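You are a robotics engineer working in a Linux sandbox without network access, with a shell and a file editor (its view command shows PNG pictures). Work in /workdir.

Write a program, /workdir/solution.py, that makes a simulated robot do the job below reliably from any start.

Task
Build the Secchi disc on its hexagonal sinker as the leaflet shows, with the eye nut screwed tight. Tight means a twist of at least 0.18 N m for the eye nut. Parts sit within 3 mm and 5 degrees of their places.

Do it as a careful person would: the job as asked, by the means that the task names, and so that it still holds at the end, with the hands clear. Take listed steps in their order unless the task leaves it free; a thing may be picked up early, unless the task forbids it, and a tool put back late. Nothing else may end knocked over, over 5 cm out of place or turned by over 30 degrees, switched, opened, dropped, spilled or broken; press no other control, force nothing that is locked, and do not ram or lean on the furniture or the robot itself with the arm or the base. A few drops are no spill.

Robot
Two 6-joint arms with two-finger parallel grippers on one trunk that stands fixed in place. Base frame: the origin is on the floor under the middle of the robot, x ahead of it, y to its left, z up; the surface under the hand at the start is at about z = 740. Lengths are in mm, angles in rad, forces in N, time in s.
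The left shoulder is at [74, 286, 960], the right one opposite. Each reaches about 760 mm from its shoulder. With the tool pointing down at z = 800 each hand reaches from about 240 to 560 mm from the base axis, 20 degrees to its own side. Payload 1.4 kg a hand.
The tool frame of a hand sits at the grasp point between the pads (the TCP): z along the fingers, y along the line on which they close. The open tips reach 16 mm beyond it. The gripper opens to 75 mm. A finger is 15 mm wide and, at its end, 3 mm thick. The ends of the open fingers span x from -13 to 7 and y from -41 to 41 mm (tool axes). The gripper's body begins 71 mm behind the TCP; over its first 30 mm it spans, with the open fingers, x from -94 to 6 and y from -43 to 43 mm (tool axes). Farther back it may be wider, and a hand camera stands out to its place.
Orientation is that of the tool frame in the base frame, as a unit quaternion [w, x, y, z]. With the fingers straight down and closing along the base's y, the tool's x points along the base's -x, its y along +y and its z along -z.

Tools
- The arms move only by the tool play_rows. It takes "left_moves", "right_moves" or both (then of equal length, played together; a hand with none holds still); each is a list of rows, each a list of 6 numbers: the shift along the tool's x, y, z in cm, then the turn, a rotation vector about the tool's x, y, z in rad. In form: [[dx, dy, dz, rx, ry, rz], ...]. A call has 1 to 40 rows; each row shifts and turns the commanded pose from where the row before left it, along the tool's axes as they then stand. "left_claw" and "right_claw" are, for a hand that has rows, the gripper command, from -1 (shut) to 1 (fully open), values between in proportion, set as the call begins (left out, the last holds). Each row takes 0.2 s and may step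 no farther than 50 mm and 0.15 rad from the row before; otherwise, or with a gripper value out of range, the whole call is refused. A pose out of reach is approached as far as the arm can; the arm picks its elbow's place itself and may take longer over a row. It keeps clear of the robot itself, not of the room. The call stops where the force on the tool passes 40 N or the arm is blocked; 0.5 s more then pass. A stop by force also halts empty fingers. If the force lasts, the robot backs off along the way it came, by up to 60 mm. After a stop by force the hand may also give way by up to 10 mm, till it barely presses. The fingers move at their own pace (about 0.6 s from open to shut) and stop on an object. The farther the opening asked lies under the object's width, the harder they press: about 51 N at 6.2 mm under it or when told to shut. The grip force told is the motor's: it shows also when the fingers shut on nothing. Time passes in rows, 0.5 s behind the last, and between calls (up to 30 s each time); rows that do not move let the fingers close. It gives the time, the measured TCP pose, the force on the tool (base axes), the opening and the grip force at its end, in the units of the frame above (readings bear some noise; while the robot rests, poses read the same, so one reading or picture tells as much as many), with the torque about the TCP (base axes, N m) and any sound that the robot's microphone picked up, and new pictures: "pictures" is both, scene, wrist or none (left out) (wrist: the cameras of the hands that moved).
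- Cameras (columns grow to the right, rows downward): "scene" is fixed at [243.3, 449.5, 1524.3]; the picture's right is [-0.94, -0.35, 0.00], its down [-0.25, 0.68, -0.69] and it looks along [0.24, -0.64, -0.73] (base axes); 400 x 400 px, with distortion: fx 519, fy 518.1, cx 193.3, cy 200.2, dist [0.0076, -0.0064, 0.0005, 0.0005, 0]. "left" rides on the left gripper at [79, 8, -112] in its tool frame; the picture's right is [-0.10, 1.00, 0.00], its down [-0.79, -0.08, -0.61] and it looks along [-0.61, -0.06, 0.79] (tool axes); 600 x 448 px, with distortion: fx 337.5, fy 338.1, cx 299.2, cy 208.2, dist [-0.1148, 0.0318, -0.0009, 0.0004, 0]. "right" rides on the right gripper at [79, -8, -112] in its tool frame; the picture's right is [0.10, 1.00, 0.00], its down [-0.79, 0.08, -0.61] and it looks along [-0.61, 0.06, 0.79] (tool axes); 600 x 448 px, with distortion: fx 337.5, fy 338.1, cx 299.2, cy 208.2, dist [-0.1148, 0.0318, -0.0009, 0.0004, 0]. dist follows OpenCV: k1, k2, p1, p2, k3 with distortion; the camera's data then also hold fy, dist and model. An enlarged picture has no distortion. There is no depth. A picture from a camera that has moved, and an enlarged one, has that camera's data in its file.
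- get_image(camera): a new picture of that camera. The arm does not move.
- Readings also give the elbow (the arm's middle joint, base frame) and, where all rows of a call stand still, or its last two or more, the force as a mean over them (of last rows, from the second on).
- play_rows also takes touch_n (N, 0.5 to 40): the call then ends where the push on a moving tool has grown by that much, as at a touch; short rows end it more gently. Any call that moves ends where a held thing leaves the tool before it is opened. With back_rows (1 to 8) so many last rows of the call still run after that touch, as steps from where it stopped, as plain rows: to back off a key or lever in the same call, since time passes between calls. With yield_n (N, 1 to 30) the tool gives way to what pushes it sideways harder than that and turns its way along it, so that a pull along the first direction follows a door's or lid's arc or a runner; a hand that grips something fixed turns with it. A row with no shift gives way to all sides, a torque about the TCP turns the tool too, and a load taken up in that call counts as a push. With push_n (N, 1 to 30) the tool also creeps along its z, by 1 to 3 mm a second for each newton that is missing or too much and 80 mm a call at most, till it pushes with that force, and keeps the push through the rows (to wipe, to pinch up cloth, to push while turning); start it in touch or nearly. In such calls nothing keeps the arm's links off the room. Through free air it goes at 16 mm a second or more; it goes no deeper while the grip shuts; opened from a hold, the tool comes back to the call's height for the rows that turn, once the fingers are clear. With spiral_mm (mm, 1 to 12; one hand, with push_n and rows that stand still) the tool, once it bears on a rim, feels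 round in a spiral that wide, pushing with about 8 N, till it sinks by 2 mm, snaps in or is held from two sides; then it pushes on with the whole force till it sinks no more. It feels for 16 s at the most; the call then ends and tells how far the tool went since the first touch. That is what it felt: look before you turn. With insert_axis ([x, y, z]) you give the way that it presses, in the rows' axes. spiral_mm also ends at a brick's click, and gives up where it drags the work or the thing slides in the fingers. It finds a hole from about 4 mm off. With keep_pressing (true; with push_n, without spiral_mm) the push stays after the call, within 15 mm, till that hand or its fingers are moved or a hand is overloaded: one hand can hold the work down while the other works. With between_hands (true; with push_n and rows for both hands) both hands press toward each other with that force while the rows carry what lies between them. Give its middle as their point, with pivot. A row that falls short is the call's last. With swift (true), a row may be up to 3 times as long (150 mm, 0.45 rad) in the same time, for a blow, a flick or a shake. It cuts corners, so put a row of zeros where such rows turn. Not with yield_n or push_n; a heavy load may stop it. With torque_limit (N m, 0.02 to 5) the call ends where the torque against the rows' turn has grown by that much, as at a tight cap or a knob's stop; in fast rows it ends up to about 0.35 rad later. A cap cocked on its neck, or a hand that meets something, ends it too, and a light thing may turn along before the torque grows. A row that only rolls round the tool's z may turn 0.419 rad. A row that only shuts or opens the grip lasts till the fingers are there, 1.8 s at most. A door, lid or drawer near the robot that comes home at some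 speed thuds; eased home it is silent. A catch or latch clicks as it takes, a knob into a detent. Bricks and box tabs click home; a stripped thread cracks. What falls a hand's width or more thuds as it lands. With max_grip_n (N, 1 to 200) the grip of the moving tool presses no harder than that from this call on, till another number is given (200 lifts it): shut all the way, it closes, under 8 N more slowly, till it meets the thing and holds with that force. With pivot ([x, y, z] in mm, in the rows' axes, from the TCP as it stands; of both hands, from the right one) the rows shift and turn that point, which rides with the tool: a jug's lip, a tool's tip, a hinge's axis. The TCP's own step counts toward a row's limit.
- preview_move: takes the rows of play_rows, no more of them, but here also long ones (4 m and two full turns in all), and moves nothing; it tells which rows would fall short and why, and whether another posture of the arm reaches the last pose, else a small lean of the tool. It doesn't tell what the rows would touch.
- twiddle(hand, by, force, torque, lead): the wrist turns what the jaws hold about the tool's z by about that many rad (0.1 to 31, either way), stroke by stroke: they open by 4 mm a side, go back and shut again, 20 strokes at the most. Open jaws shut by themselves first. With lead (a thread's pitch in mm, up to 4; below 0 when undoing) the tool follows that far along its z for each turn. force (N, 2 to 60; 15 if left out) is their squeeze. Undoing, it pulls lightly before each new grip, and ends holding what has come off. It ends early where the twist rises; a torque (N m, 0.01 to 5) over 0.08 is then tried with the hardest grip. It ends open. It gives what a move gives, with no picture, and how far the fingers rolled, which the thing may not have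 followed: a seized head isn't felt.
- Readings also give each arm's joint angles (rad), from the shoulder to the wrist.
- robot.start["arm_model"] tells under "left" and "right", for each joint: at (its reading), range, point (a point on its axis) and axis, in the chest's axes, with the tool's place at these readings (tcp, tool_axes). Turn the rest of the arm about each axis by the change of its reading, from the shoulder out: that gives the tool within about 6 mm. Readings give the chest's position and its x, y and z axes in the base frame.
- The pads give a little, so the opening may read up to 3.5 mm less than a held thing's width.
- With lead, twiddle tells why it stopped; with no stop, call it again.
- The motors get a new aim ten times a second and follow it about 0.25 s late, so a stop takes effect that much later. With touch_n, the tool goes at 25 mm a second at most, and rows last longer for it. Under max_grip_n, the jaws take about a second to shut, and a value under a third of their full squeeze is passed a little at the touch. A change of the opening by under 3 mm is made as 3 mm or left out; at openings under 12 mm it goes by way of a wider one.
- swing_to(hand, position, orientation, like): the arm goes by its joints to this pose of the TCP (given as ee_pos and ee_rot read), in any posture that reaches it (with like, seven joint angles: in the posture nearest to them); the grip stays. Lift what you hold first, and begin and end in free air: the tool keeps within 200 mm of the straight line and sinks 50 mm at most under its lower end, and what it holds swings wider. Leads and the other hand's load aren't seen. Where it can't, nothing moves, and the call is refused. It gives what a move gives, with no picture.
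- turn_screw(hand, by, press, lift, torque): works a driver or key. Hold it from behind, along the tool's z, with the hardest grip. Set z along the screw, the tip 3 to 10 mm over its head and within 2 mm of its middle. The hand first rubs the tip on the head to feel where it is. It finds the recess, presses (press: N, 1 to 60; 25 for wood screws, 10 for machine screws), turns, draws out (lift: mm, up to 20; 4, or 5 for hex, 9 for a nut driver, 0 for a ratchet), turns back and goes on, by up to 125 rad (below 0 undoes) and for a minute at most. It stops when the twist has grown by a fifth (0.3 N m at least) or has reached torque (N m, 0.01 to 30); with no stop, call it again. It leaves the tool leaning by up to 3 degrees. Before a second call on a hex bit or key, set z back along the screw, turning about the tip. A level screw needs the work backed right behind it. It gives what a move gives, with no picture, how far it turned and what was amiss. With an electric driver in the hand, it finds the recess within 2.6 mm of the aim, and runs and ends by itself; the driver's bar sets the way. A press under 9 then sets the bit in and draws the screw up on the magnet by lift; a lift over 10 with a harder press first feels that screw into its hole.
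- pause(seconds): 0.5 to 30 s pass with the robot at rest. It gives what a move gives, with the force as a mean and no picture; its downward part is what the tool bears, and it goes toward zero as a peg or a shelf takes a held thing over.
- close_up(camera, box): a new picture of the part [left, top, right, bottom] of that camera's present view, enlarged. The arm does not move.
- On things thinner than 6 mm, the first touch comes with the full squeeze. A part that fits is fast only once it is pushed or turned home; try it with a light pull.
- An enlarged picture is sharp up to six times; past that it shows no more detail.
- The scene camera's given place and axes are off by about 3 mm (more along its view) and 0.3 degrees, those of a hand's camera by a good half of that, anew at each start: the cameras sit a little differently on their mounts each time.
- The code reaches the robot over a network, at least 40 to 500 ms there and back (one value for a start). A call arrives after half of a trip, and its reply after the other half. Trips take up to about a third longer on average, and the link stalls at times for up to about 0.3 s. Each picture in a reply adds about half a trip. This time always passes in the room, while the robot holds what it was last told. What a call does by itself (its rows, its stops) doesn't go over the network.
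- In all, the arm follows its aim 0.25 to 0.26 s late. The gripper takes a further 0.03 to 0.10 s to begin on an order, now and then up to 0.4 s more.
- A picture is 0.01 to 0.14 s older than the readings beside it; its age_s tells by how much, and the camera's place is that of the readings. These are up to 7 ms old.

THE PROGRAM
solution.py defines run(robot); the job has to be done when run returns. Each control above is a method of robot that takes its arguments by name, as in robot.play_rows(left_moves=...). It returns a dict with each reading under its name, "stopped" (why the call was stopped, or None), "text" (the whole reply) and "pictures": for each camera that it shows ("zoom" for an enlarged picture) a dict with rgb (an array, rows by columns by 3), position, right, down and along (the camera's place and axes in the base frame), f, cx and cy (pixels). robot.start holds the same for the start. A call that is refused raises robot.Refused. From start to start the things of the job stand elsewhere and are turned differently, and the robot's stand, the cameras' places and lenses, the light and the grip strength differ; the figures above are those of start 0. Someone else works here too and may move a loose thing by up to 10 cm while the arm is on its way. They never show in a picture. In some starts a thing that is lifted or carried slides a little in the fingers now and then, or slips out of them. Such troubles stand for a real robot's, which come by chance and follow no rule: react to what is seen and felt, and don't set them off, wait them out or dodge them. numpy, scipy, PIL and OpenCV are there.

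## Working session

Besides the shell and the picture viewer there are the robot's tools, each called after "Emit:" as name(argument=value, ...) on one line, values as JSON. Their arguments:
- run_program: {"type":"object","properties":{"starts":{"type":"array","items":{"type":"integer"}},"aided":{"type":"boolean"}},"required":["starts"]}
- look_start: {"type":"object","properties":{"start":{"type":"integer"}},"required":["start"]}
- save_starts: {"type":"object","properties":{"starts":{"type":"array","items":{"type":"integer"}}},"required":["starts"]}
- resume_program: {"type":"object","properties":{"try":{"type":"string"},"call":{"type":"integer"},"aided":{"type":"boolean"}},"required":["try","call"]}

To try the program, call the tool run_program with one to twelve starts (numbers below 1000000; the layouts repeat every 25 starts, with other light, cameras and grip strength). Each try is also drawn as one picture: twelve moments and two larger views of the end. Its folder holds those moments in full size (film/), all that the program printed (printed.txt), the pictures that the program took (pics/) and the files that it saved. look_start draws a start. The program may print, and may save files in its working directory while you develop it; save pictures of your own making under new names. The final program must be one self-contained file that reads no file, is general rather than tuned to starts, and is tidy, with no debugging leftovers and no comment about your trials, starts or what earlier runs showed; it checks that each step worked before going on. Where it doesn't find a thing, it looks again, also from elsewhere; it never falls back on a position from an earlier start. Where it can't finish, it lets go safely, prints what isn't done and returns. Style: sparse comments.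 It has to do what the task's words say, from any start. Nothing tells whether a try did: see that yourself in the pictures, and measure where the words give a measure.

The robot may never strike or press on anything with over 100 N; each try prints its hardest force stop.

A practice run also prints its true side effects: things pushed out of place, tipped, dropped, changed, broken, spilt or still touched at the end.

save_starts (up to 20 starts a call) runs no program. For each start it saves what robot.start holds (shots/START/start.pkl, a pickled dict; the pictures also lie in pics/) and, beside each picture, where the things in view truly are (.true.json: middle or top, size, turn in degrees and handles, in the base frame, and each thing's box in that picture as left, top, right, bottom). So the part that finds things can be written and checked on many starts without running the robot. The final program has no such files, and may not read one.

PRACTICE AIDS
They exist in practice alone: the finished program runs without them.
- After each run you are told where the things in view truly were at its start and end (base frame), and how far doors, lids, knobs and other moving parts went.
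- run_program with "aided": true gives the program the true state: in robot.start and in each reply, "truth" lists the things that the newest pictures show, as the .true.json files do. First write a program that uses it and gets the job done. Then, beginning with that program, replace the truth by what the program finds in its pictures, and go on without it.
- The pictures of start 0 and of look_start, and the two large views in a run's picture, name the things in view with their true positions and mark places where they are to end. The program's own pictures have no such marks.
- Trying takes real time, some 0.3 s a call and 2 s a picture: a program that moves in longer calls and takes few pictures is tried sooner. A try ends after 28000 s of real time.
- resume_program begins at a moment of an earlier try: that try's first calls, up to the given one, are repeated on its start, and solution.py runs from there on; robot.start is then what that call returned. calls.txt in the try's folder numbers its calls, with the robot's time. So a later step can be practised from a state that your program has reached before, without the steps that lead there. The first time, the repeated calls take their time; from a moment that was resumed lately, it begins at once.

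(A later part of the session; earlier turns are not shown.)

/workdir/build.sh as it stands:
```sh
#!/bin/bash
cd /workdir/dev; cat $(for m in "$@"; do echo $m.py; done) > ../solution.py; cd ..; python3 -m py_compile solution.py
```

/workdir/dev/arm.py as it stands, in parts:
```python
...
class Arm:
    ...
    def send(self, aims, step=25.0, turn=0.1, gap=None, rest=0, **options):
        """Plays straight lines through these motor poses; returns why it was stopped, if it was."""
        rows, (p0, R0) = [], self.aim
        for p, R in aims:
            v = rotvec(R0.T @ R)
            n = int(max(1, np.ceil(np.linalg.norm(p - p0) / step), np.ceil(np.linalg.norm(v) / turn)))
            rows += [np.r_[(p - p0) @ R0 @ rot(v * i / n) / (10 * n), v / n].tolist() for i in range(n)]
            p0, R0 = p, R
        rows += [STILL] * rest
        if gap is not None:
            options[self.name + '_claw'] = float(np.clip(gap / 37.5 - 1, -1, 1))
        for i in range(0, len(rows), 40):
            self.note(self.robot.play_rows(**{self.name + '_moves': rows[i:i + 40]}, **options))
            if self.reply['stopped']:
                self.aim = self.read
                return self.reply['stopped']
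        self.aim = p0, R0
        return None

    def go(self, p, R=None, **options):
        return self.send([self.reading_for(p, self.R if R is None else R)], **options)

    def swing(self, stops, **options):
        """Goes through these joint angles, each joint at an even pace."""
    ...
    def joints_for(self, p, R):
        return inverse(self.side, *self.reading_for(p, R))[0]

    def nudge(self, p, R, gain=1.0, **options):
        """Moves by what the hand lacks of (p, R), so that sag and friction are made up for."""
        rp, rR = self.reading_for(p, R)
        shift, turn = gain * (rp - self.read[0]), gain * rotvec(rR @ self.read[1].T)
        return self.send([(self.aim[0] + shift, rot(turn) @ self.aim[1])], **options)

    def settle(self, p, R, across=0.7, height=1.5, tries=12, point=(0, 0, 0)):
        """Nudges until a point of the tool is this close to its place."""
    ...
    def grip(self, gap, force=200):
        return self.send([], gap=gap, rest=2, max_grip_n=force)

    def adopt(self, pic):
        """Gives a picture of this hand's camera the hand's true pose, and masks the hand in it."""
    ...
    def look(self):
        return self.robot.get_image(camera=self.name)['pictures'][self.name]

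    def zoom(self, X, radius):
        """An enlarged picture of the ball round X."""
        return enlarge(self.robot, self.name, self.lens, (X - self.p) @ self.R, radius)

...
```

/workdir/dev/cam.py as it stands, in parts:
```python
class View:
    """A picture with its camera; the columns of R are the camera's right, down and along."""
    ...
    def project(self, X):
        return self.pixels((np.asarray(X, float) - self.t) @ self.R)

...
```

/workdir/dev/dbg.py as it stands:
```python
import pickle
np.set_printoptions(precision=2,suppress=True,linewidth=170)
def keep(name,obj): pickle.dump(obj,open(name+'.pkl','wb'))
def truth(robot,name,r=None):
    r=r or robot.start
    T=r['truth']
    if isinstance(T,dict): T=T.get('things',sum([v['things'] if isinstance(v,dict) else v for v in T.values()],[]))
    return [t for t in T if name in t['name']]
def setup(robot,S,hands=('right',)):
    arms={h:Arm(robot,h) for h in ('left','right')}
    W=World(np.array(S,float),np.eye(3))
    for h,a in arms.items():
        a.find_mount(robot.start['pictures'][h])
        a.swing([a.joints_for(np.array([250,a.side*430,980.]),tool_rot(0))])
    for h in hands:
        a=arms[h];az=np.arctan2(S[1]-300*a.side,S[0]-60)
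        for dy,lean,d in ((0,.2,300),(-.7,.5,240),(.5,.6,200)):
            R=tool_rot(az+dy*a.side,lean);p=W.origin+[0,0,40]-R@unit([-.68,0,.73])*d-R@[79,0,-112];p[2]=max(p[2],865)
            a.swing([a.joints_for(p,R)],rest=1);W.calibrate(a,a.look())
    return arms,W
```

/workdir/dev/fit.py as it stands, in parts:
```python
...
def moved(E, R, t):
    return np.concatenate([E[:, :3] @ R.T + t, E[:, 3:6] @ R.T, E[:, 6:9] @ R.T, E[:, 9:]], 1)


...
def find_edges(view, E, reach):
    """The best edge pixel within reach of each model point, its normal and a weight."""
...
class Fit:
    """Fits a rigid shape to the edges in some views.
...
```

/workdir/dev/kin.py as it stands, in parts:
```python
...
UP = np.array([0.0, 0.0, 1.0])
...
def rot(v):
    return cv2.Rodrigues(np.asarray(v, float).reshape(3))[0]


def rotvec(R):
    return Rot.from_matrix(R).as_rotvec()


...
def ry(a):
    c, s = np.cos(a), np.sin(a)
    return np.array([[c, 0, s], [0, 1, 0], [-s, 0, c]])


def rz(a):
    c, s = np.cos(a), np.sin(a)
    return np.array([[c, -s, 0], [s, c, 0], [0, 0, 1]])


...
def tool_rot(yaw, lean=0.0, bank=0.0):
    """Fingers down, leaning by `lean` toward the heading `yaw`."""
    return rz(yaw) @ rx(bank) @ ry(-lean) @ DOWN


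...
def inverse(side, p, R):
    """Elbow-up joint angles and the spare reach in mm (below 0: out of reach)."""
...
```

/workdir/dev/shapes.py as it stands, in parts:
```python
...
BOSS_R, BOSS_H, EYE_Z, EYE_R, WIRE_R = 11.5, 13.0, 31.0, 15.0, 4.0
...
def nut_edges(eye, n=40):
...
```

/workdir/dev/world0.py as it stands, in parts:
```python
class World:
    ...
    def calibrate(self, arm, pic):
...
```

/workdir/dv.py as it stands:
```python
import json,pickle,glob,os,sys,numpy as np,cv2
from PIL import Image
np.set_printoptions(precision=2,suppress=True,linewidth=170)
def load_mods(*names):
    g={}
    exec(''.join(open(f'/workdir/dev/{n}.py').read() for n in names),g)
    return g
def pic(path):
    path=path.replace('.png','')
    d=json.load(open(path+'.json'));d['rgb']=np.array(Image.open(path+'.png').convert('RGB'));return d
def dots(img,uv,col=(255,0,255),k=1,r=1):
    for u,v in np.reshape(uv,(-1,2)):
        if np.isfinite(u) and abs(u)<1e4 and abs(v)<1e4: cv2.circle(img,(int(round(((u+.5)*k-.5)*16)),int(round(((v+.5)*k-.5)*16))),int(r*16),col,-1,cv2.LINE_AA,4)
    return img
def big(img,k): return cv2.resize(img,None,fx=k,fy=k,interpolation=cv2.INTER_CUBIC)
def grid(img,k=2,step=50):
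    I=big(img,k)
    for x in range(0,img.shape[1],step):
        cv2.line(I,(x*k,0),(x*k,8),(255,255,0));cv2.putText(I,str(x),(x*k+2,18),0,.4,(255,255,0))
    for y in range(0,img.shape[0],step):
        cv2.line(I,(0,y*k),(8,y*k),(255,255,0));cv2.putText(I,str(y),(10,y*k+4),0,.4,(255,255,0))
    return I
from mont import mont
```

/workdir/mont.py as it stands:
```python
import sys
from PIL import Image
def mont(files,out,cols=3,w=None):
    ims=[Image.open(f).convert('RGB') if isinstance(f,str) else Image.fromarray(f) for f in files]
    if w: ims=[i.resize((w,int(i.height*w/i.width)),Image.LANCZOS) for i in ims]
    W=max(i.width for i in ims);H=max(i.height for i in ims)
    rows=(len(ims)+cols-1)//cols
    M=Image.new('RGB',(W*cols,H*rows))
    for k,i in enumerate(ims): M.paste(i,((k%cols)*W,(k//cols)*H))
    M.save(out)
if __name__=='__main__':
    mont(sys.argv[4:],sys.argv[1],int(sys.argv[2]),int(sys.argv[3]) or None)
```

View /workdir/m.png

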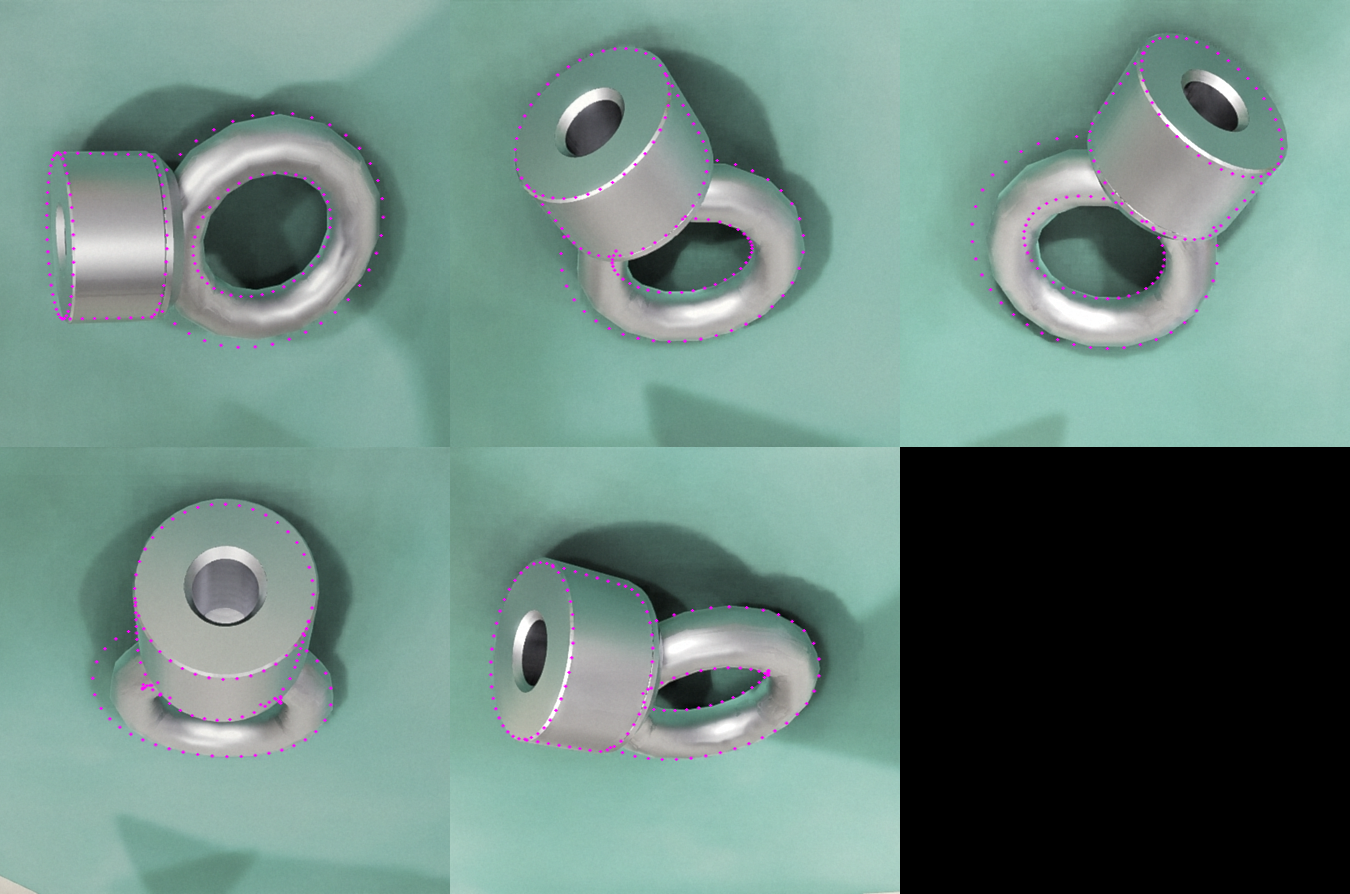

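```bash
cd /workdir; cat > t.py <<'E'
from dv import *
g=load_mods('kin','cam','fit','shapes');globals().update(g)
V=[]
for pc,R,t,hid in pickle.load(open('runs/009_start24/nutviews.pkl','rb')):
    v=View(pc);v.R,v.t,v.hidden=R,t,hid;V.append(v)
x=np.array([np.cos(np.radians(135)),np.sin(np.radians(135)),0]);z=-np.cross(UP,x)*np.sin(np.radians(104))+UP*np.cos(np.radians(104))
R=np.stack([x,np.cross(z,x),z],1);t=np.array([502,-149,757.])-25*z
g.update(EYE_R=13.,EYE_Z=32.,BOSS_R=11.7,BOSS_H=14.)
f=Fit(V,nut_edges,R,t,[.05]*3+[2]*3,(3,2,1.5,1,.7,.5));R,t=f.R,f.t
keys=['BOSS_R','BOSS_H','EYE_Z','WIRE_R','EYE_R']
def score():
    tot=0
    for v in V:
        ff=Fit([v],nut_edges,R,t,[.01]*3+[.6]*3,(.7,.5));E=moved(nut_edges((v.t-ff.t)@ff.R),ff.R,ff.t)
        s,n,w=find_edges(v,E,4);tot+=np.mean(w*np.exp(-((s-v.project(E[:,:3]))**2).sum(1)/3))
    return tot/5
for it,st in enumerate([.3,.2,.1,.1]):
    for key in keys:
        x0=g[key];sc=[]
        for d in np.arange(-3,4)*st:
            g[key]=x0+d;sc.append((score(),x0+d))
        g[key]=max(sc)[1]
    f=Fit(V,nut_edges,R,t,[.05]*3+[2]*3,(1,.7,.5));R,t=f.R,f.t
    print(f.support,np.array([g[k] for k in keys]),max(sc)[0],t,np.degrees(np.arccos(R[2,2])),R[2,0],t+25*R[:,2])
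for v in V:
    ff=Fit([v],nut_edges,R,t,[.1]*3+[3]*3,(1.5,1,.7,.5));print(np.degrees(ff.x[:3]),ff.x[3:],ff.support)
E
python3 t.py
```

```text
0.6632189116570324 [11.7 13.1 31.7  4.  13.6] 0.6068358419178955 [ 484.76 -166.21  763.63] 104.05470218897284 -0.01787219251736371 [ 502.1  -149.25  757.56]
0.7460367912062688 [11.9 12.9 31.1  4.  13.8] 0.7263367165831472 [ 484.85 -166.04  763.3 ] 103.48834591680269 -0.003925514047294133 [ 502.29 -149.1   757.47]
0.7106388417141531 [12.1 12.8 30.9  4.  13.9] 0.7750057245508447 [ 485.05 -166.11  763.31] 103.5344860623889 0.0014914509785098212 [ 502.39 -149.07  757.46]
0.7145805725985296 [12.1 12.8 31.1  4.  13.9] 0.7815340020841196 [ 485.01 -166.03  763.52] 104.00051566879688 -0.002057370474850742 [ 502.39 -149.11  757.47]
[ 0.36 -0.63  0.52] [ 0.79 -0.86 -1.47] 0.8357762476882419
[-0.04 -0.29  0.4 ] [ 0.8   0.21 -1.07] 0.8464446003488499
[0.35 0.11 0.44] [-0.27 -0.05 -0.99] 0.8903310456209712
[ 0.13 -0.2   0.39] [ 0.52  0.81 -1.31] 0.8784881669542064
[ 0.03 -0.1   0.07] [ 0.63 -0.14 -0.52] 0.9055912079105914
```

```bash
cd /workdir; sed -i 's/^BOSS_R, BOSS_H, EYE_Z, EYE_R, WIRE_R = .*/BOSS_R, BOSS_H, EYE_Z, EYE_R, WIRE_R = 12.0, 12.8, 31.0, 13.8, 3.95/' dev/shapes.py
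cat > dev/e6.py <<'E'
def nut_guess(t):
    a=np.radians(t['yaw']);x=np.array([np.cos(a),np.sin(a),0]);k=np.radians(t['tilt']);z=-np.cross(UP,x)*np.sin(k)+UP*np.cos(k)
    return np.stack([x,np.cross(z,x),z],1),np.array(t['centre'])-25*z
def show(a,R,t,name):
    v=a.adopt(a.zoom(t+25*R[:,2],45));return v
def run(robot):
    print(robot.start['truth'] if 0 else '')
    arms,W=setup(robot,[492,-20,748]);a=arms['right']
    Rn,tn=nut_guess(truth(robot,'eye nut')[0])
    yaw=np.arctan2(Rn[1,2],Rn[0,2]);R=tool_rot(yaw,.15)
    c=tn+31*Rn[:,2];p=c-R@[1,0,10]
    a.swing([a.joints_for(p+[0,0,60],R)],rest=1);W.calibrate(a,a.look())
    a.go(p+[0,0,25],R,gap=55,rest=2);W.calibrate(a,a.look())
    v=a.adopt(a.zoom(tn+25*Rn[:,2],32));f=Fit([v],nut_edges,Rn,tn,[.05]*3+[2]*3,(3,2,1.5,1,.7,.5));print(f.x,f.support)
    c=f.t+31*f.R[:,2];p=c-R@[1,0,10];print(c)
    a.go(p,R,step=6);print(a.settle(p,R,.8,1.),a.p-p)
    a.zoom(c,45)
    for force in (1.5,):
        a.grip(0,force);print(a.gap,a.reply['right_gripper_force'],a.reply['text'][-150:])
        a.send([],rest=5);print(a.gap,a.reply['right_gripper_force'])
        for dz in (15,15,20):
            print(a.go(a.p+[0,0,dz],R,step=4,rest=2));r=a.reply
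            a.zoom(a.p+10*a.R[:,2],45);print(a.gap,a.reply['right_gripper_force'],truth(robot,'eye nut',robot.get_image(camera='scene')))
E
./build.sh kin cam fit shapes arm world0 dbg e6
```

```text
(no output)
```

Emit:
run_program(starts=[24], aided=true)

```text
start 24: the program ran to its end; ended at 50 s after 27 calls; force stops 0; side effects: sd eye is still touched; picture: runs/010_start24/film.png
truly, at the start (base frame, mm): rubber cushion middle [430.0, -91.0, 752.0], turned -152.0 degrees; rubber cushion middle [481.0, -258.0, 744.0], turned 60.0 degrees; quartered disc middle [492.0, 190.0, 774.0], turned -90.0 degrees; brass collar middle [436.0, -149.0, 752.0], turned -121.0 degrees; eye nut middle [502.0, -149.0, 757.0], turned 135.0 degrees; hexagonal sinker middle [492.0, -20.0, 791.0], turned -90.0 degrees; green work board middle [492.0, 30.0, 757.0], turned -90.0 degrees; secchi disc leaflet middle [692.0, -25.0, 883.0], turned -90.0 degrees
truly, at the end (base frame, mm): rubber cushion middle [430.0, -91.0, 752.0], turned -152.0 degrees; rubber cushion middle [481.0, -258.0, 744.0], turned 60.0 degrees; quartered disc middle [492.0, 190.0, 774.0], turned -90.0 degrees; brass collar middle [436.0, -149.0, 752.0], turned -121.0 degrees; eye nut middle [500.0, -150.0, 780.0], turned 134.0 degrees; hexagonal sinker middle [492.0, -20.0, 791.0], turned -90.0 degrees; green work board middle [492.0, 30.0, 757.0], turned -90.0 degrees; secchi disc leaflet middle [692.0, -25.0, 883.0], turned -90.0 degrees

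cal right [-0.03  1.69 -0.38] [-0.38 -0.7  -3.55] [23.65 23.25 21.73] 0.84 418
cal right [ 0.25 -0.32 -0.02] [-0.5   1.22 -1.65] [2.34 2.74 2.39] 0.83 442
cal right [ 0.55 -0.53 -0.04] [0.58 0.48 3.39] [2.18 2.62 1.77] 0.78 367
cal right [-0.06 -0.26 -0.08] [ 0.83 -1.09  0.76] [1.99 1.72 2.59] 0.91 250
cal right [-0.08 -0.05  0.05] [ 0.05 -0.2   0.21] [0.56 0.51 0.48] 0.89 175
[-0.   -0.   -0.    0.06  0.44  0.64] 0.8664132438708043
[ 506.28 -144.55  756.18]
True [0.54 0.36 0.37]
35.7 5.8 allow a turn about the tool's z of: [2.443, -1.571]
chest position: [-0.2, 0.1, 960.1]
chest axes: [[1.0, 0.0, 0.0], [0.0, 1.0, 0.0], [0.0, 0.0, 1.0]]
35.7 5.9
None
35.7 4.9 [{'name': 'eye nut', 'centre': [501.0, -150.0, 763.0], 'size': [38.0, 23.0, 50.0], 'yaw': 134.0, 'tilt': 81, 'foot_top_z': [748.0, 779.0]}]
None
35.7 4.5 [{'name': 'eye nut', 'centre': [501.0, -150.0, 769.0], 'size': [38.0, 23.0, 50.0], 'yaw': 134.0, 'tilt': 65, 'foot_top_z': [748.0, 790.0]}]
None
35.7 4.8 [{'name': 'eye nut', 'centre': [500.0, -150.0, 780.0], 'size': [38.0, 23.0, 50.0], 'yaw': 134.0, 'tilt': 55, 'foot_top_z': [756.0, 804.0]}]
```

```bash
cd /workdir
cat >> dev/dbg.py <<'E'
def nut_guess(t):
    a=np.radians(t['yaw']);x=np.array([np.cos(a),np.sin(a),0]);k=np.radians(t['tilt']);z=-np.cross(UP,x)*np.sin(k)+UP*np.cos(k)
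    return np.stack([x,np.cross(z,x),z],1),np.array(t['centre'])-25*z
def tr(robot,name='eye nut',cam='scene'):
    T=truth(robot,name,robot.get_image(camera=cam))
    return [(t['centre'],t['yaw'],t['tilt'],t['foot_top_z']) for t in T]
def about(a,c,R):
    "pose with tool point that is now at c staying at c"
    return c-R@((c-a.p)@a.R)
E
cat > dev/e7.py <<'E'
def run(robot):
    arms,W=setup(robot,[492,-20,748]);a=arms['right']
    Rn,tn=nut_guess(truth(robot,'eye nut')[0])
    yaw=np.arctan2(Rn[1,2],Rn[0,2]);R=tool_rot(yaw,.15)
    c=tn+31*Rn[:,2];p=c-R@[1,0,10]
    a.swing([a.joints_for(p+[0,0,60],R)],rest=1)
    a.go(p+[0,0,25],R,gap=55,rest=2);W.calibrate(a,a.look())
    v=a.adopt(a.zoom(tn+25*Rn[:,2],32));f=Fit([v],nut_edges,Rn,tn,[.05]*3+[2]*3,(3,2,1.5,1,.7,.5));print(f.x,f.support)
    c=f.t+31*f.R[:,2];p=c-R@[1,0,10];print(c)
    a.go(p,R,step=6);print(a.settle(p,R,.8,1.),a.p-p)
    a.grip(0,1.0);print(a.gap,a.reply['right_gripper_force'])
    g=np.array([1,0,10.])
    def rep(tag): print(tag,a.gap,a.reply['right_gripper_force'],round(np.degrees(np.arcsin(-a.R[2,0]))),tr(robot,cam='right'))
    a.go(a.p+[0,0,45],R,step=4,rest=2);rep('lift')
    c=np.array([430,-200,830.])
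    for lean in (.15,0,-.2,-.4,-.6,0,.5,.9,1.2,1.4,.5):
        R=tool_rot(.3,lean)
        if lean>.8: c[2]=890
        print(inverse(-1,c-R@g,R))
        a.go(c-R@g,R,step=15,turn=.07,rest=2);rep(lean)
    # shake
    for k in range(2):
        a.send([(a.aim[0]+[0,0,s],a.aim[1]) for s in (20,0,20,0,20,0)],step=45,rest=2);rep('shake')
E
./build.sh kin cam fit shapes arm world0 dbg e7
```

```text
(no output)
```

Emit:
run_program(starts=[24,49], aided=true)

```text
start 24: the program ran to its end; ended at 79 s after 43 calls; force stops 0; side effects: sd eye is still touched; picture: runs/011_start24/film.png
truly, at the start (base frame, mm): rubber cushion middle [430.0, -91.0, 752.0], turned -152.0 degrees; rubber cushion middle [481.0, -258.0, 744.0], turned 60.0 degrees; quartered disc middle [492.0, 190.0, 774.0], turned -90.0 degrees; brass collar middle [436.0, -149.0, 752.0], turned -121.0 degrees; eye nut middle [502.0, -149.0, 757.0], turned 135.0 degrees; hexagonal sinker middle [492.0, -20.0, 791.0], turned -90.0 degrees; green work board middle [492.0, 30.0, 757.0], turned -90.0 degrees; secchi disc leaflet middle [692.0, -25.0, 883.0], turned -90.0 degrees
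truly, at the end (base frame, mm): rubber cushion middle [430.0, -91.0, 752.0], turned -152.0 degrees; rubber cushion middle [481.0, -258.0, 744.0], turned 60.0 degrees; quartered disc middle [492.0, 190.0, 774.0], turned -90.0 degrees; brass collar middle [436.0, -149.0, 752.0], turned -121.0 degrees; eye nut middle [411.0, -206.0, 881.0], turned 106.0 degrees; hexagonal sinker middle [492.0, -20.0, 791.0], turned -90.0 degrees; green work board middle [492.0, 30.0, 757.0], turned -90.0 degrees; secchi disc leaflet middle [692.0, -25.0, 883.0], turned -90.0 degrees
cal right [-0.1   1.71 -0.43] [-0.29 -0.76 -3.4 ] [23.68 23.26 21.76] 0.83 414
cal right [ 0.33 -0.38  0.04] [-0.53  1.05 -1.65] [2.35 2.75 2.41] 0.84 443
cal right [ 0.65 -0.55 -0.05] [0.45 0.91 3.32] [2.19 2.66 1.8 ] 0.79 366
cal right [-0.05 -0.24 -0.04] [ 1.25 -1.42  1.1 ] [1.95 1.77 2.69] 0.86 175
[-0.   -0.   -0.   -0.01  0.45  0.65] 0.858721416713535
[ 506.23 -144.56  756.19]
True [-0.21  0.4   0.56]
35.7 5.3
lift 35.7 5.3 8 [([501.0, -149.0, 788.0], 134.0, 54, [764.0, 813.0])]
(array([ 0.27,  0.55,  1.67,  0.77,  1.57, -0.03]), np.float64(125.60389487419678))
0.15 35.7 4.8 8 [([425.0, -200.0, 821.0], 107.0, 52, [796.0, 846.0])]
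(array([ 0.27,  0.7 ,  1.44,  1.  ,  1.57, -0.03]), np.float64(90.63509143596661))
0 35.7 4.6 0 [([425.0, -201.0, 824.0], 106.0, 55, [800.0, 849.0])]
(array([ 0.27,  0.92,  1.1 ,  1.32,  1.58, -0.03]), np.float64(46.9686992928809))
-0.2 35.7 4.8 -11 [([428.0, -200.0, 824.0], 106.0, 55, [799.0, 848.0])]
(array([ 0.27,  1.24,  0.58,  1.72,  1.58, -0.03]), np.float64(7.293452912294185))
-0.4 35.7 5.3 -16 [([427.0, -201.0, 823.0], 106.0, 54, [799.0, 847.0])]
(array([ 0.27,  1.48,  0.24,  2.02,  1.59, -0.02]), np.float64(-27.842508542713176))
-0.6 35.7 5.4 -17 [([426.0, -201.0, 821.0], 106.0, 54, [797.0, 845.0])]
(array([ 0.27,  0.7 ,  1.44,  1.  ,  1.57, -0.03]), np.float64(90.63509143596661))
0 35.7 4.7 16 [([424.0, -201.0, 818.0], 106.0, 21, [791.0, 846.0])]
(array([ 0.26,  0.29,  2.12,  0.23,  1.55, -0.04]), np.float64(212.3255067936986))
0.5 35.7 5.4 44 [([425.0, -200.0, 816.0], 107.0, 7, [789.0, 842.0])]
(array([ 0.25, -0.05,  2.46, -0.17,  1.53, -0.03]), np.float64(286.5516489914673))
0.9 35.7 5.0 68 [([412.0, -206.0, 874.0], 107.0, 31, [846.0, 902.0])]
(array([ 0.24, -0.02,  2.76, -0.79,  1.52, -0.02]), np.float64(356.9272132982954))
1.2 35.7 4.6 81 [([414.0, -204.0, 879.0], 107.0, 44, [852.0, 905.0])]
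(array([ 0.24,  0.2 ,  2.89, -1.35,  1.51, -0.01]), np.float64(390.6358149348715))
1.4 35.7 5.0 81 [([414.0, -204.0, 878.0], 107.0, 44, [851.0, 905.0])]
(array([ 0.26,  0.18,  1.99,  0.47,  1.55, -0.04]), np.float64(185.614106277536))
0.5 35.7 5.2 31 [([410.0, -207.0, 877.0], 106.0, 7, [851.0, 904.0])]
shake 35.7 4.8 31 [([410.0, -206.0, 878.0], 106.0, 7, [851.0, 904.0])]
shake 35.7 5.0 31 [([411.0, -206.0, 881.0], 106.0, 7, [854.0, 907.0])]

start 49: the program ran to its end; ended at 72 s after 44 calls; force stops 0; side effects: sd eye is still touched; picture: runs/011_start49/film.png
truly, at the start (base frame, mm): rubber cushion middle [430.0, -91.0, 752.0], turned -152.0 degrees; rubber cushion middle [481.0, -258.0, 744.0], turned 60.0 degrees; quartered disc middle [492.0, 190.0, 774.0], turned -90.0 degrees; brass collar middle [436.0, -149.0, 752.0], turned -121.0 degrees; eye nut middle [502.0, -149.0, 757.0], turned 135.0 degrees; green work board middle [492.0, 30.0, 757.0], turned -90.0 degrees; hexagonal sinker middle [492.0, -20.0, 791.0], turned -90.0 degrees; secchi disc leaflet middle [692.0, -25.0, 883.0], turned -90.0 degrees
truly, at the end (base frame, mm): rubber cushion middle [430.0, -91.0, 752.0], turned -152.0 degrees; rubber cushion middle [481.0, -258.0, 744.0], turned 60.0 degrees; quartered disc middle [492.0, 190.0, 774.0], turned -90.0 degrees; brass collar middle [436.0, -149.0, 752.0], turned -121.0 degrees; eye nut middle [412.0, -206.0, 882.0], turned 106.0 degrees; hexagonal sinker middle [492.0, -20.0, 791.0], turned -90.0 degrees; green work board middle [492.0, 30.0, 757.0], turned -90.0 degrees; secchi disc leaflet middle [692.0, -25.0, 883.0], turned -90.0 degrees
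cal right [-0.36  1.86 -0.48] [-0.17 -1.44 -4.05] [23.62 23.24 21.75] 0.81 401
cal right [ 0.33 -0.55  0.13] [ 0.44  0.69 -0.71] [2.36 2.79 2.47] 0.8 439
cal right [ 0.9  -0.45 -0.05] [-0.92  1.29  3.6 ] [2.18 2.65 1.81] 0.75 363
cal right [-0.07 -0.07  0.02] [ 0.37 -1.29  0.28] [1.94 1.76 2.63] 0.86 154
[ 0.   -0.01 -0.01 -0.24  0.33  0.34] 0.7586765195642199
[ 506.14 -144.68  756.3 ]
True [-0.01 -0.14 -0.06]
35.6 5.3
lift 35.6 5.3 8 [([502.0, -150.0, 789.0], 133.0, 50, [763.0, 814.0])]
(array([ 0.27,  0.55,  1.67,  0.77,  1.57, -0.03]), np.float64(125.60389487419678))
0.15 35.6 4.9 8 [([424.0, -200.0, 821.0], 106.0, 48, [795.0, 847.0])]
(array([ 0.27,  0.7 ,  1.44,  1.  ,  1.57, -0.03]), np.float64(90.63509143596661))
0 35.6 5.3 0 [([425.0, -200.0, 824.0], 106.0, 51, [799.0, 849.0])]
(array([ 0.27,  0.92,  1.1 ,  1.32,  1.58, -0.03]), np.float64(46.9686992928809))
-0.2 35.6 5.3 -11 [([428.0, -201.0, 824.0], 105.0, 51, [799.0, 849.0])]
(array([ 0.27,  1.24,  0.58,  1.72,  1.58, -0.03]), np.float64(7.293452912294185))
-0.4 35.6 5.0 -16 [([426.0, -201.0, 823.0], 105.0, 51, [798.0, 848.0])]
(array([ 0.27,  1.48,  0.24,  2.02,  1.59, -0.02]), np.float64(-27.842508542713176))
-0.6 35.6 5.0 -16 [([425.0, -202.0, 822.0], 105.0, 51, [797.0, 847.0])]
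(array([ 0.27,  0.7 ,  1.44,  1.  ,  1.57, -0.03]), np.float64(90.63509143596661))
0 35.6 5.0 16 [([423.0, -201.0, 818.0], 106.0, 17, [790.0, 846.0])]
(array([ 0.26,  0.29,  2.12,  0.23,  1.55, -0.04]), np.float64(212.3255067936986))
0.5 35.6 5.1 45 [([426.0, -201.0, 816.0], 106.0, 12, [789.0, 844.0])]
(array([ 0.25, -0.05,  2.46, -0.17,  1.53, -0.03]), np.float64(286.5516489914673))
0.9 35.6 4.5 68 [([413.0, -206.0, 875.0], 107.0, 35, [847.0, 902.0])]
(array([ 0.24, -0.02,  2.76, -0.79,  1.52, -0.02]), np.float64(356.9272132982954))
1.2 35.6 4.7 82 [([415.0, -204.0, 879.0], 107.0, 48, [853.0, 905.0])]
(array([ 0.24,  0.2 ,  2.89, -1.35,  1.51, -0.01]), np.float64(390.6358149348715))
1.4 35.6 4.8 81 [([415.0, -204.0, 878.0], 107.0, 48, [852.0, 904.0])]
(array([ 0.26,  0.18,  1.99,  0.47,  1.55, -0.04]), np.float64(185.614106277536))
0.5 35.6 5.2 30 [([410.0, -207.0, 878.0], 106.0, 3, [852.0, 904.0])]
shake 35.6 4.8 31 [([412.0, -206.0, 882.0], 106.0, 3, [855.0, 908.0])]
shake 35.6 4.6 31 [([412.0, -206.0, 882.0], 106.0, 3, [856.0, 908.0])]
```

```bash
cd /workdir
python3 - <<'E'
s=open('/workdir/dev/arm.py').read()
s=s.replace("""        self.aim = p0, R0
        return None
""","""        astray = np.linalg.norm(p0 - self.read[0]) > 25 or np.linalg.norm(rotvec(R0.T @ self.read[1])) > 0.1
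        self.aim = self.read if astray else (p0, R0)
        return None
""")
open('/workdir/dev/arm.py','w').write(s)
E
cat >> dev/dbg.py <<'E'
def held_nut(a,g=(1,0,10.),angles=np.arange(0,360,12)):
    c=a.p+a.R@g
    v=a.adopt(a.zoom(c-8*UP,42));best=None
    for ang in angles:
        R=a.R@ry(np.radians(ang))@rz(np.pi/2)
        sh=lambda eye: moved(nut_edges(eye+31*UP),np.eye(3),-31*UP)
        f=Fit([v],sh,R,c,[.1]*3+[1.5]*3,(3,2,1.2,.7))
        if best is None or f.support>best.support: best=f
    f=Fit([v],sh,best.R,best.t,[.1]*3+[1.5]*3,(1.2,.7,.5))
    print('held',round(f.support,2),np.degrees(np.arccos(f.R[2,2])),(f.t-a.p)@a.R,f.R[:,2]@a.R)
    return a.R.T@f.R,(f.t-31*f.R[:,2]-a.p)@a.R
def upright(a,Rh,yaw):
    "tool rotation that holds the thing upright"
    n=Rh[:,2];R=tool_rot(yaw,np.arctan2(-n[0],-n[2]));m=R@n;ax=np.cross(m,UP)
    return rot(ax)@R
E
cat > dev/e8.py <<'E'
def run(robot):
    arms,W=setup(robot,[492,-20,748]);a=arms['right']
    Rn,tn=nut_guess(truth(robot,'eye nut')[0])
    yaw=np.arctan2(Rn[1,2],Rn[0,2]);R=tool_rot(yaw,.0)
    c=tn+31*Rn[:,2];p=c-R@[1,0,10]
    a.swing([a.joints_for(p+[0,0,60],R)],rest=1)
    a.go(p+[0,0,25],R,gap=55,rest=2);W.calibrate(a,a.look())
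    v=a.adopt(a.zoom(tn+25*Rn[:,2],32));f=Fit([v],nut_edges,Rn,tn,[.05]*3+[2]*3,(3,2,1.5,1,.7,.5));print(f.x,f.support)
    c=f.t+31*f.R[:,2];p=c-R@[1,0,10];print(c)
    a.go(p,R,step=6);print(a.settle(p,R,.8,1.),a.p-p)
    a.grip(0,1.0);g=np.array([1,0,10.])
    a.go(a.p+[0,0,45],R,step=4,rest=2);held_nut(a)
    c=np.array([350,-220,800.])
    for lean in (-.35,.6):
        R=tool_rot(.3,lean);print(inverse(-1,c-R@g,R));a.go(c-R@g,R,step=15,turn=.07,rest=2)
    a.grip(0,30);print(a.gap)
    Rh,th=held_nut(a);print(tr(robot,cam='right'))
    az=.575;R=upright(a,Rh,az-.9);tip=W.origin+[0,0,87]
    a.go(a.p+[0,0,90]);a.swing([a.joints_for(tip+[0,0,12]-R@th+R@[0,0,0],R)],rest=1)
    W.calibrate(a,a.look());Rh,th=held_nut(a);R=upright(a,Rh,az-.9)
    print(a.settle(tip+[0,0,3]-R@th,R,.6,1.,point=th));W.calibrate(a,a.look());print(a.settle(tip+[0,0,3]-R@th,R,.6,1.,point=th))
    a.zoom(tip,40)
    def rep(tag): print(tag,a.reply['stopped'],a.p+a.R@th-tip,a.aim[0]-a.read[0],a.force,a.reply['right_ft_torque'],a.gap,a.reply.get('sound'),tr(robot,cam='right'))
    for i in range(6):
        foot=a.p+a.R@th
        a.nudge(np.r_[tip[:2],foot[2]-2]-R@th,R,1.,rest=2);rep('down')
    a.zoom(tip,40)
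    for i in range(9):
        R=rz(-.2)@R if 0 else rz(.2)@R
        a.nudge(np.r_[tip[:2],(a.p+a.R@th)[2]]-R@th,R,1.,rest=1,turn=.07);rep('ccw')
    for i in range(9):
        R=rz(-.2)@R
        a.nudge(np.r_[tip[:2],(a.p+a.R@th)[2]]-R@th,R,1.,rest=1,turn=.07);rep('cw')
    a.zoom(tip,40)
    a.grip(55);rep('open');a.go(a.p-30*a.R[:,2],rest=3);rep('away');a.zoom(tip,40)
E
./build.sh kin cam fit shapes arm world0 dbg e8
```

```text
(no output)
```

Emit:
run_program(starts=[24], aided=true)

```text
start 24: the program ran to its end; ended at 146 s after 108 calls; force stops 0; side effects: none; picture: runs/012_start24/film.png
truly, at the start (base frame, mm): rubber cushion middle [430.0, -91.0, 752.0], turned -152.0 degrees; rubber cushion middle [481.0, -258.0, 744.0], turned 60.0 degrees; quartered disc middle [492.0, 190.0, 774.0], turned -90.0 degrees; brass collar middle [436.0, -149.0, 752.0], turned -121.0 degrees; eye nut middle [502.0, -149.0, 757.0], turned 135.0 degrees; hexagonal sinker middle [492.0, -20.0, 791.0], turned -90.0 degrees; green work board middle [492.0, 30.0, 757.0], turned -90.0 degrees; secchi disc leaflet middle [692.0, -25.0, 883.0], turned -90.0 degrees
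truly, at the end (base frame, mm): rubber cushion middle [430.0, -91.0, 752.0], turned -152.0 degrees; rubber cushion middle [481.0, -258.0, 744.0], turned 60.0 degrees; quartered disc middle [492.0, 190.0, 774.0], turned -90.0 degrees; brass collar middle [436.0, -149.0, 752.0], turned -121.0 degrees; eye nut middle [492.0, -20.0, 855.0], turned -19.0 degrees; hexagonal sinker middle [492.0, -20.0, 791.0], turned -91.0 degrees; green work board middle [492.0, 30.0, 757.0], turned -90.0 degrees; secchi disc leaflet middle [692.0, -25.0, 883.0], turned -90.0 degrees
, 1, [830.0, 881.0])]
ccw None [ 3.41  1.67 -1.43] [-12.91  -7.21   0.53] [ 4.   2.5 -1.3] [0.06, -0.13, -0.07] 7.6 None [([490.0, -21.0, 856.0], 26.0, 1, [830.0, 881.0])]
ccw None [ 0.5   0.74 -0.57] [-13.06  -8.09  -0.31] [ 4.6  3.3 -2.2] [0.04, -0.13, -0.05] 7.6 None [([488.0, -23.0, 856.0], 38.0, 2, [830.0, 882.0])]
ccw None [-2.52 -0.83  0.06] [-10.38  -7.82  -0.97] [-1.1  0.6 -1.8] [0.07, -0.18, -0.07] 7.6 None [([487.0, -24.0, 857.0], 49.0, 4, [830.0, 883.0])]
ccw None [-1.94 -0.69  0.13] [-8.5  -7.65 -1.11] [-2.3 -0.4 -2.1] [0.06, -0.2, -0.08] 7.6 None [([488.0, -25.0, 857.0], 61.0, 4, [831.0, 883.0])]
ccw None [-2.77  0.41  0.8 ] [-6.08 -8.03 -1.82] [-5.1 -1.1 -1.8] [0.03, -0.03, -0.03] 7.6 None [([488.0, -25.0, 858.0], 73.0, 4, [831.0, 884.0])]
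ccw None [-0.98  0.1   0.89] [-4.97 -8.39 -1.92] [-4.1 -0.1 -2.4] [0.03, -0.02, -0.08] 7.6 None [([491.0, -25.0, 858.0], 84.0, 4, [831.0, 884.0])]
cw None [0.69 2.15 0.18] [-5.97 -9.82 -1.18] [-0.8 -0.4 -1.6] [0.01, 0.0, 0.08] 7.6 None [([492.0, -23.0, 857.0], 73.0, 5, [830.0, 884.0])]
cw None [0.82 0.46 0.1 ] [ -6.92 -10.09  -1.1 ] [ 1.6  0.1 -0.5] [0.04, 0.01, 0.08] 7.6 None [([491.0, -24.0, 857.0], 61.0, 4, [830.0, 883.0])]
cw None [ 1.24 -0.19  0.2 ] [-8.17 -9.86 -1.19] [ 4.3  3.1 -0.6] [0.07, -0.03, 0.02] 7.6 None [([490.0, -23.0, 857.0], 49.0, 4, [830.0, 883.0])]
cw None [ 0.14 -1.25  0.03] [-8.65 -8.39 -1.01] [ 3.2  2.4 -0.4] [0.06, 0.01, 0.07] 7.6 None [([488.0, -24.0, 857.0], 39.0, 3, [831.0, 883.0])]
cw None [-0.72 -1.12 -0.27] [-8.05 -7.03 -0.67] [-5.  -2.7 -2. ] [0.11, -0.1, 0.08] 7.6 None [([487.0, -24.0, 857.0], 27.0, 4, [830.0, 883.0])]
cw None [-1.09 -0.93  0.11] [-7.16 -5.86 -1.03] [ 0.6 -0.6 -0.3] [0.15, 0.02, 0.1] 7.6 None [([486.0, -23.0, 857.0], 16.0, 4, [830.0, 883.0])]
cw None [-0.8  -0.11 -0.1 ] [-6.66 -5.69 -0.86] [-0.8 -2.9 -2.1] [0.13, -0.02, 0.08] 7.6 None [([486.0, -21.0, 857.0], 4.0, 3, [831.0, 883.0])]
cw None [-0.59 -0.03  0.12] [-6.32 -5.43 -1.09] [0.9 0.5 0.1] [0.07, 0.06, 0.08] 7.6 None [([486.0, -20.0, 857.0], -7.0, 3, [830.0, 883.0])]
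cw None [ 0.02 -0.08 -0.07] [-6.59 -5.   -0.91] [ 0.  -0.2 -0.3] [0.07, 0.06, 0.07] 7.6 None [([487.0, -19.0, 857.0], -19.0, 3, [830.0, 883.0])]
open None [-3.35 -3.62 -0.51] [-3.59 -2.   -0.51] [-2.3 -2.2 -0.5] [0.1, 0.04, 0.01] 54.6 None [([492.0, -20.0, 855.0], -19.0, 0, [830.0, 880.0])]
away None [-15.72   1.75  19.96] [-1.37 -0.34  5.7 ] [ 2.   0.9 -0.4] [0.05, 0.01, 0.04] 54.6 None [([492.0, -20.0, 855.0], -19.0, 0, [830.0, 880.0])]
```

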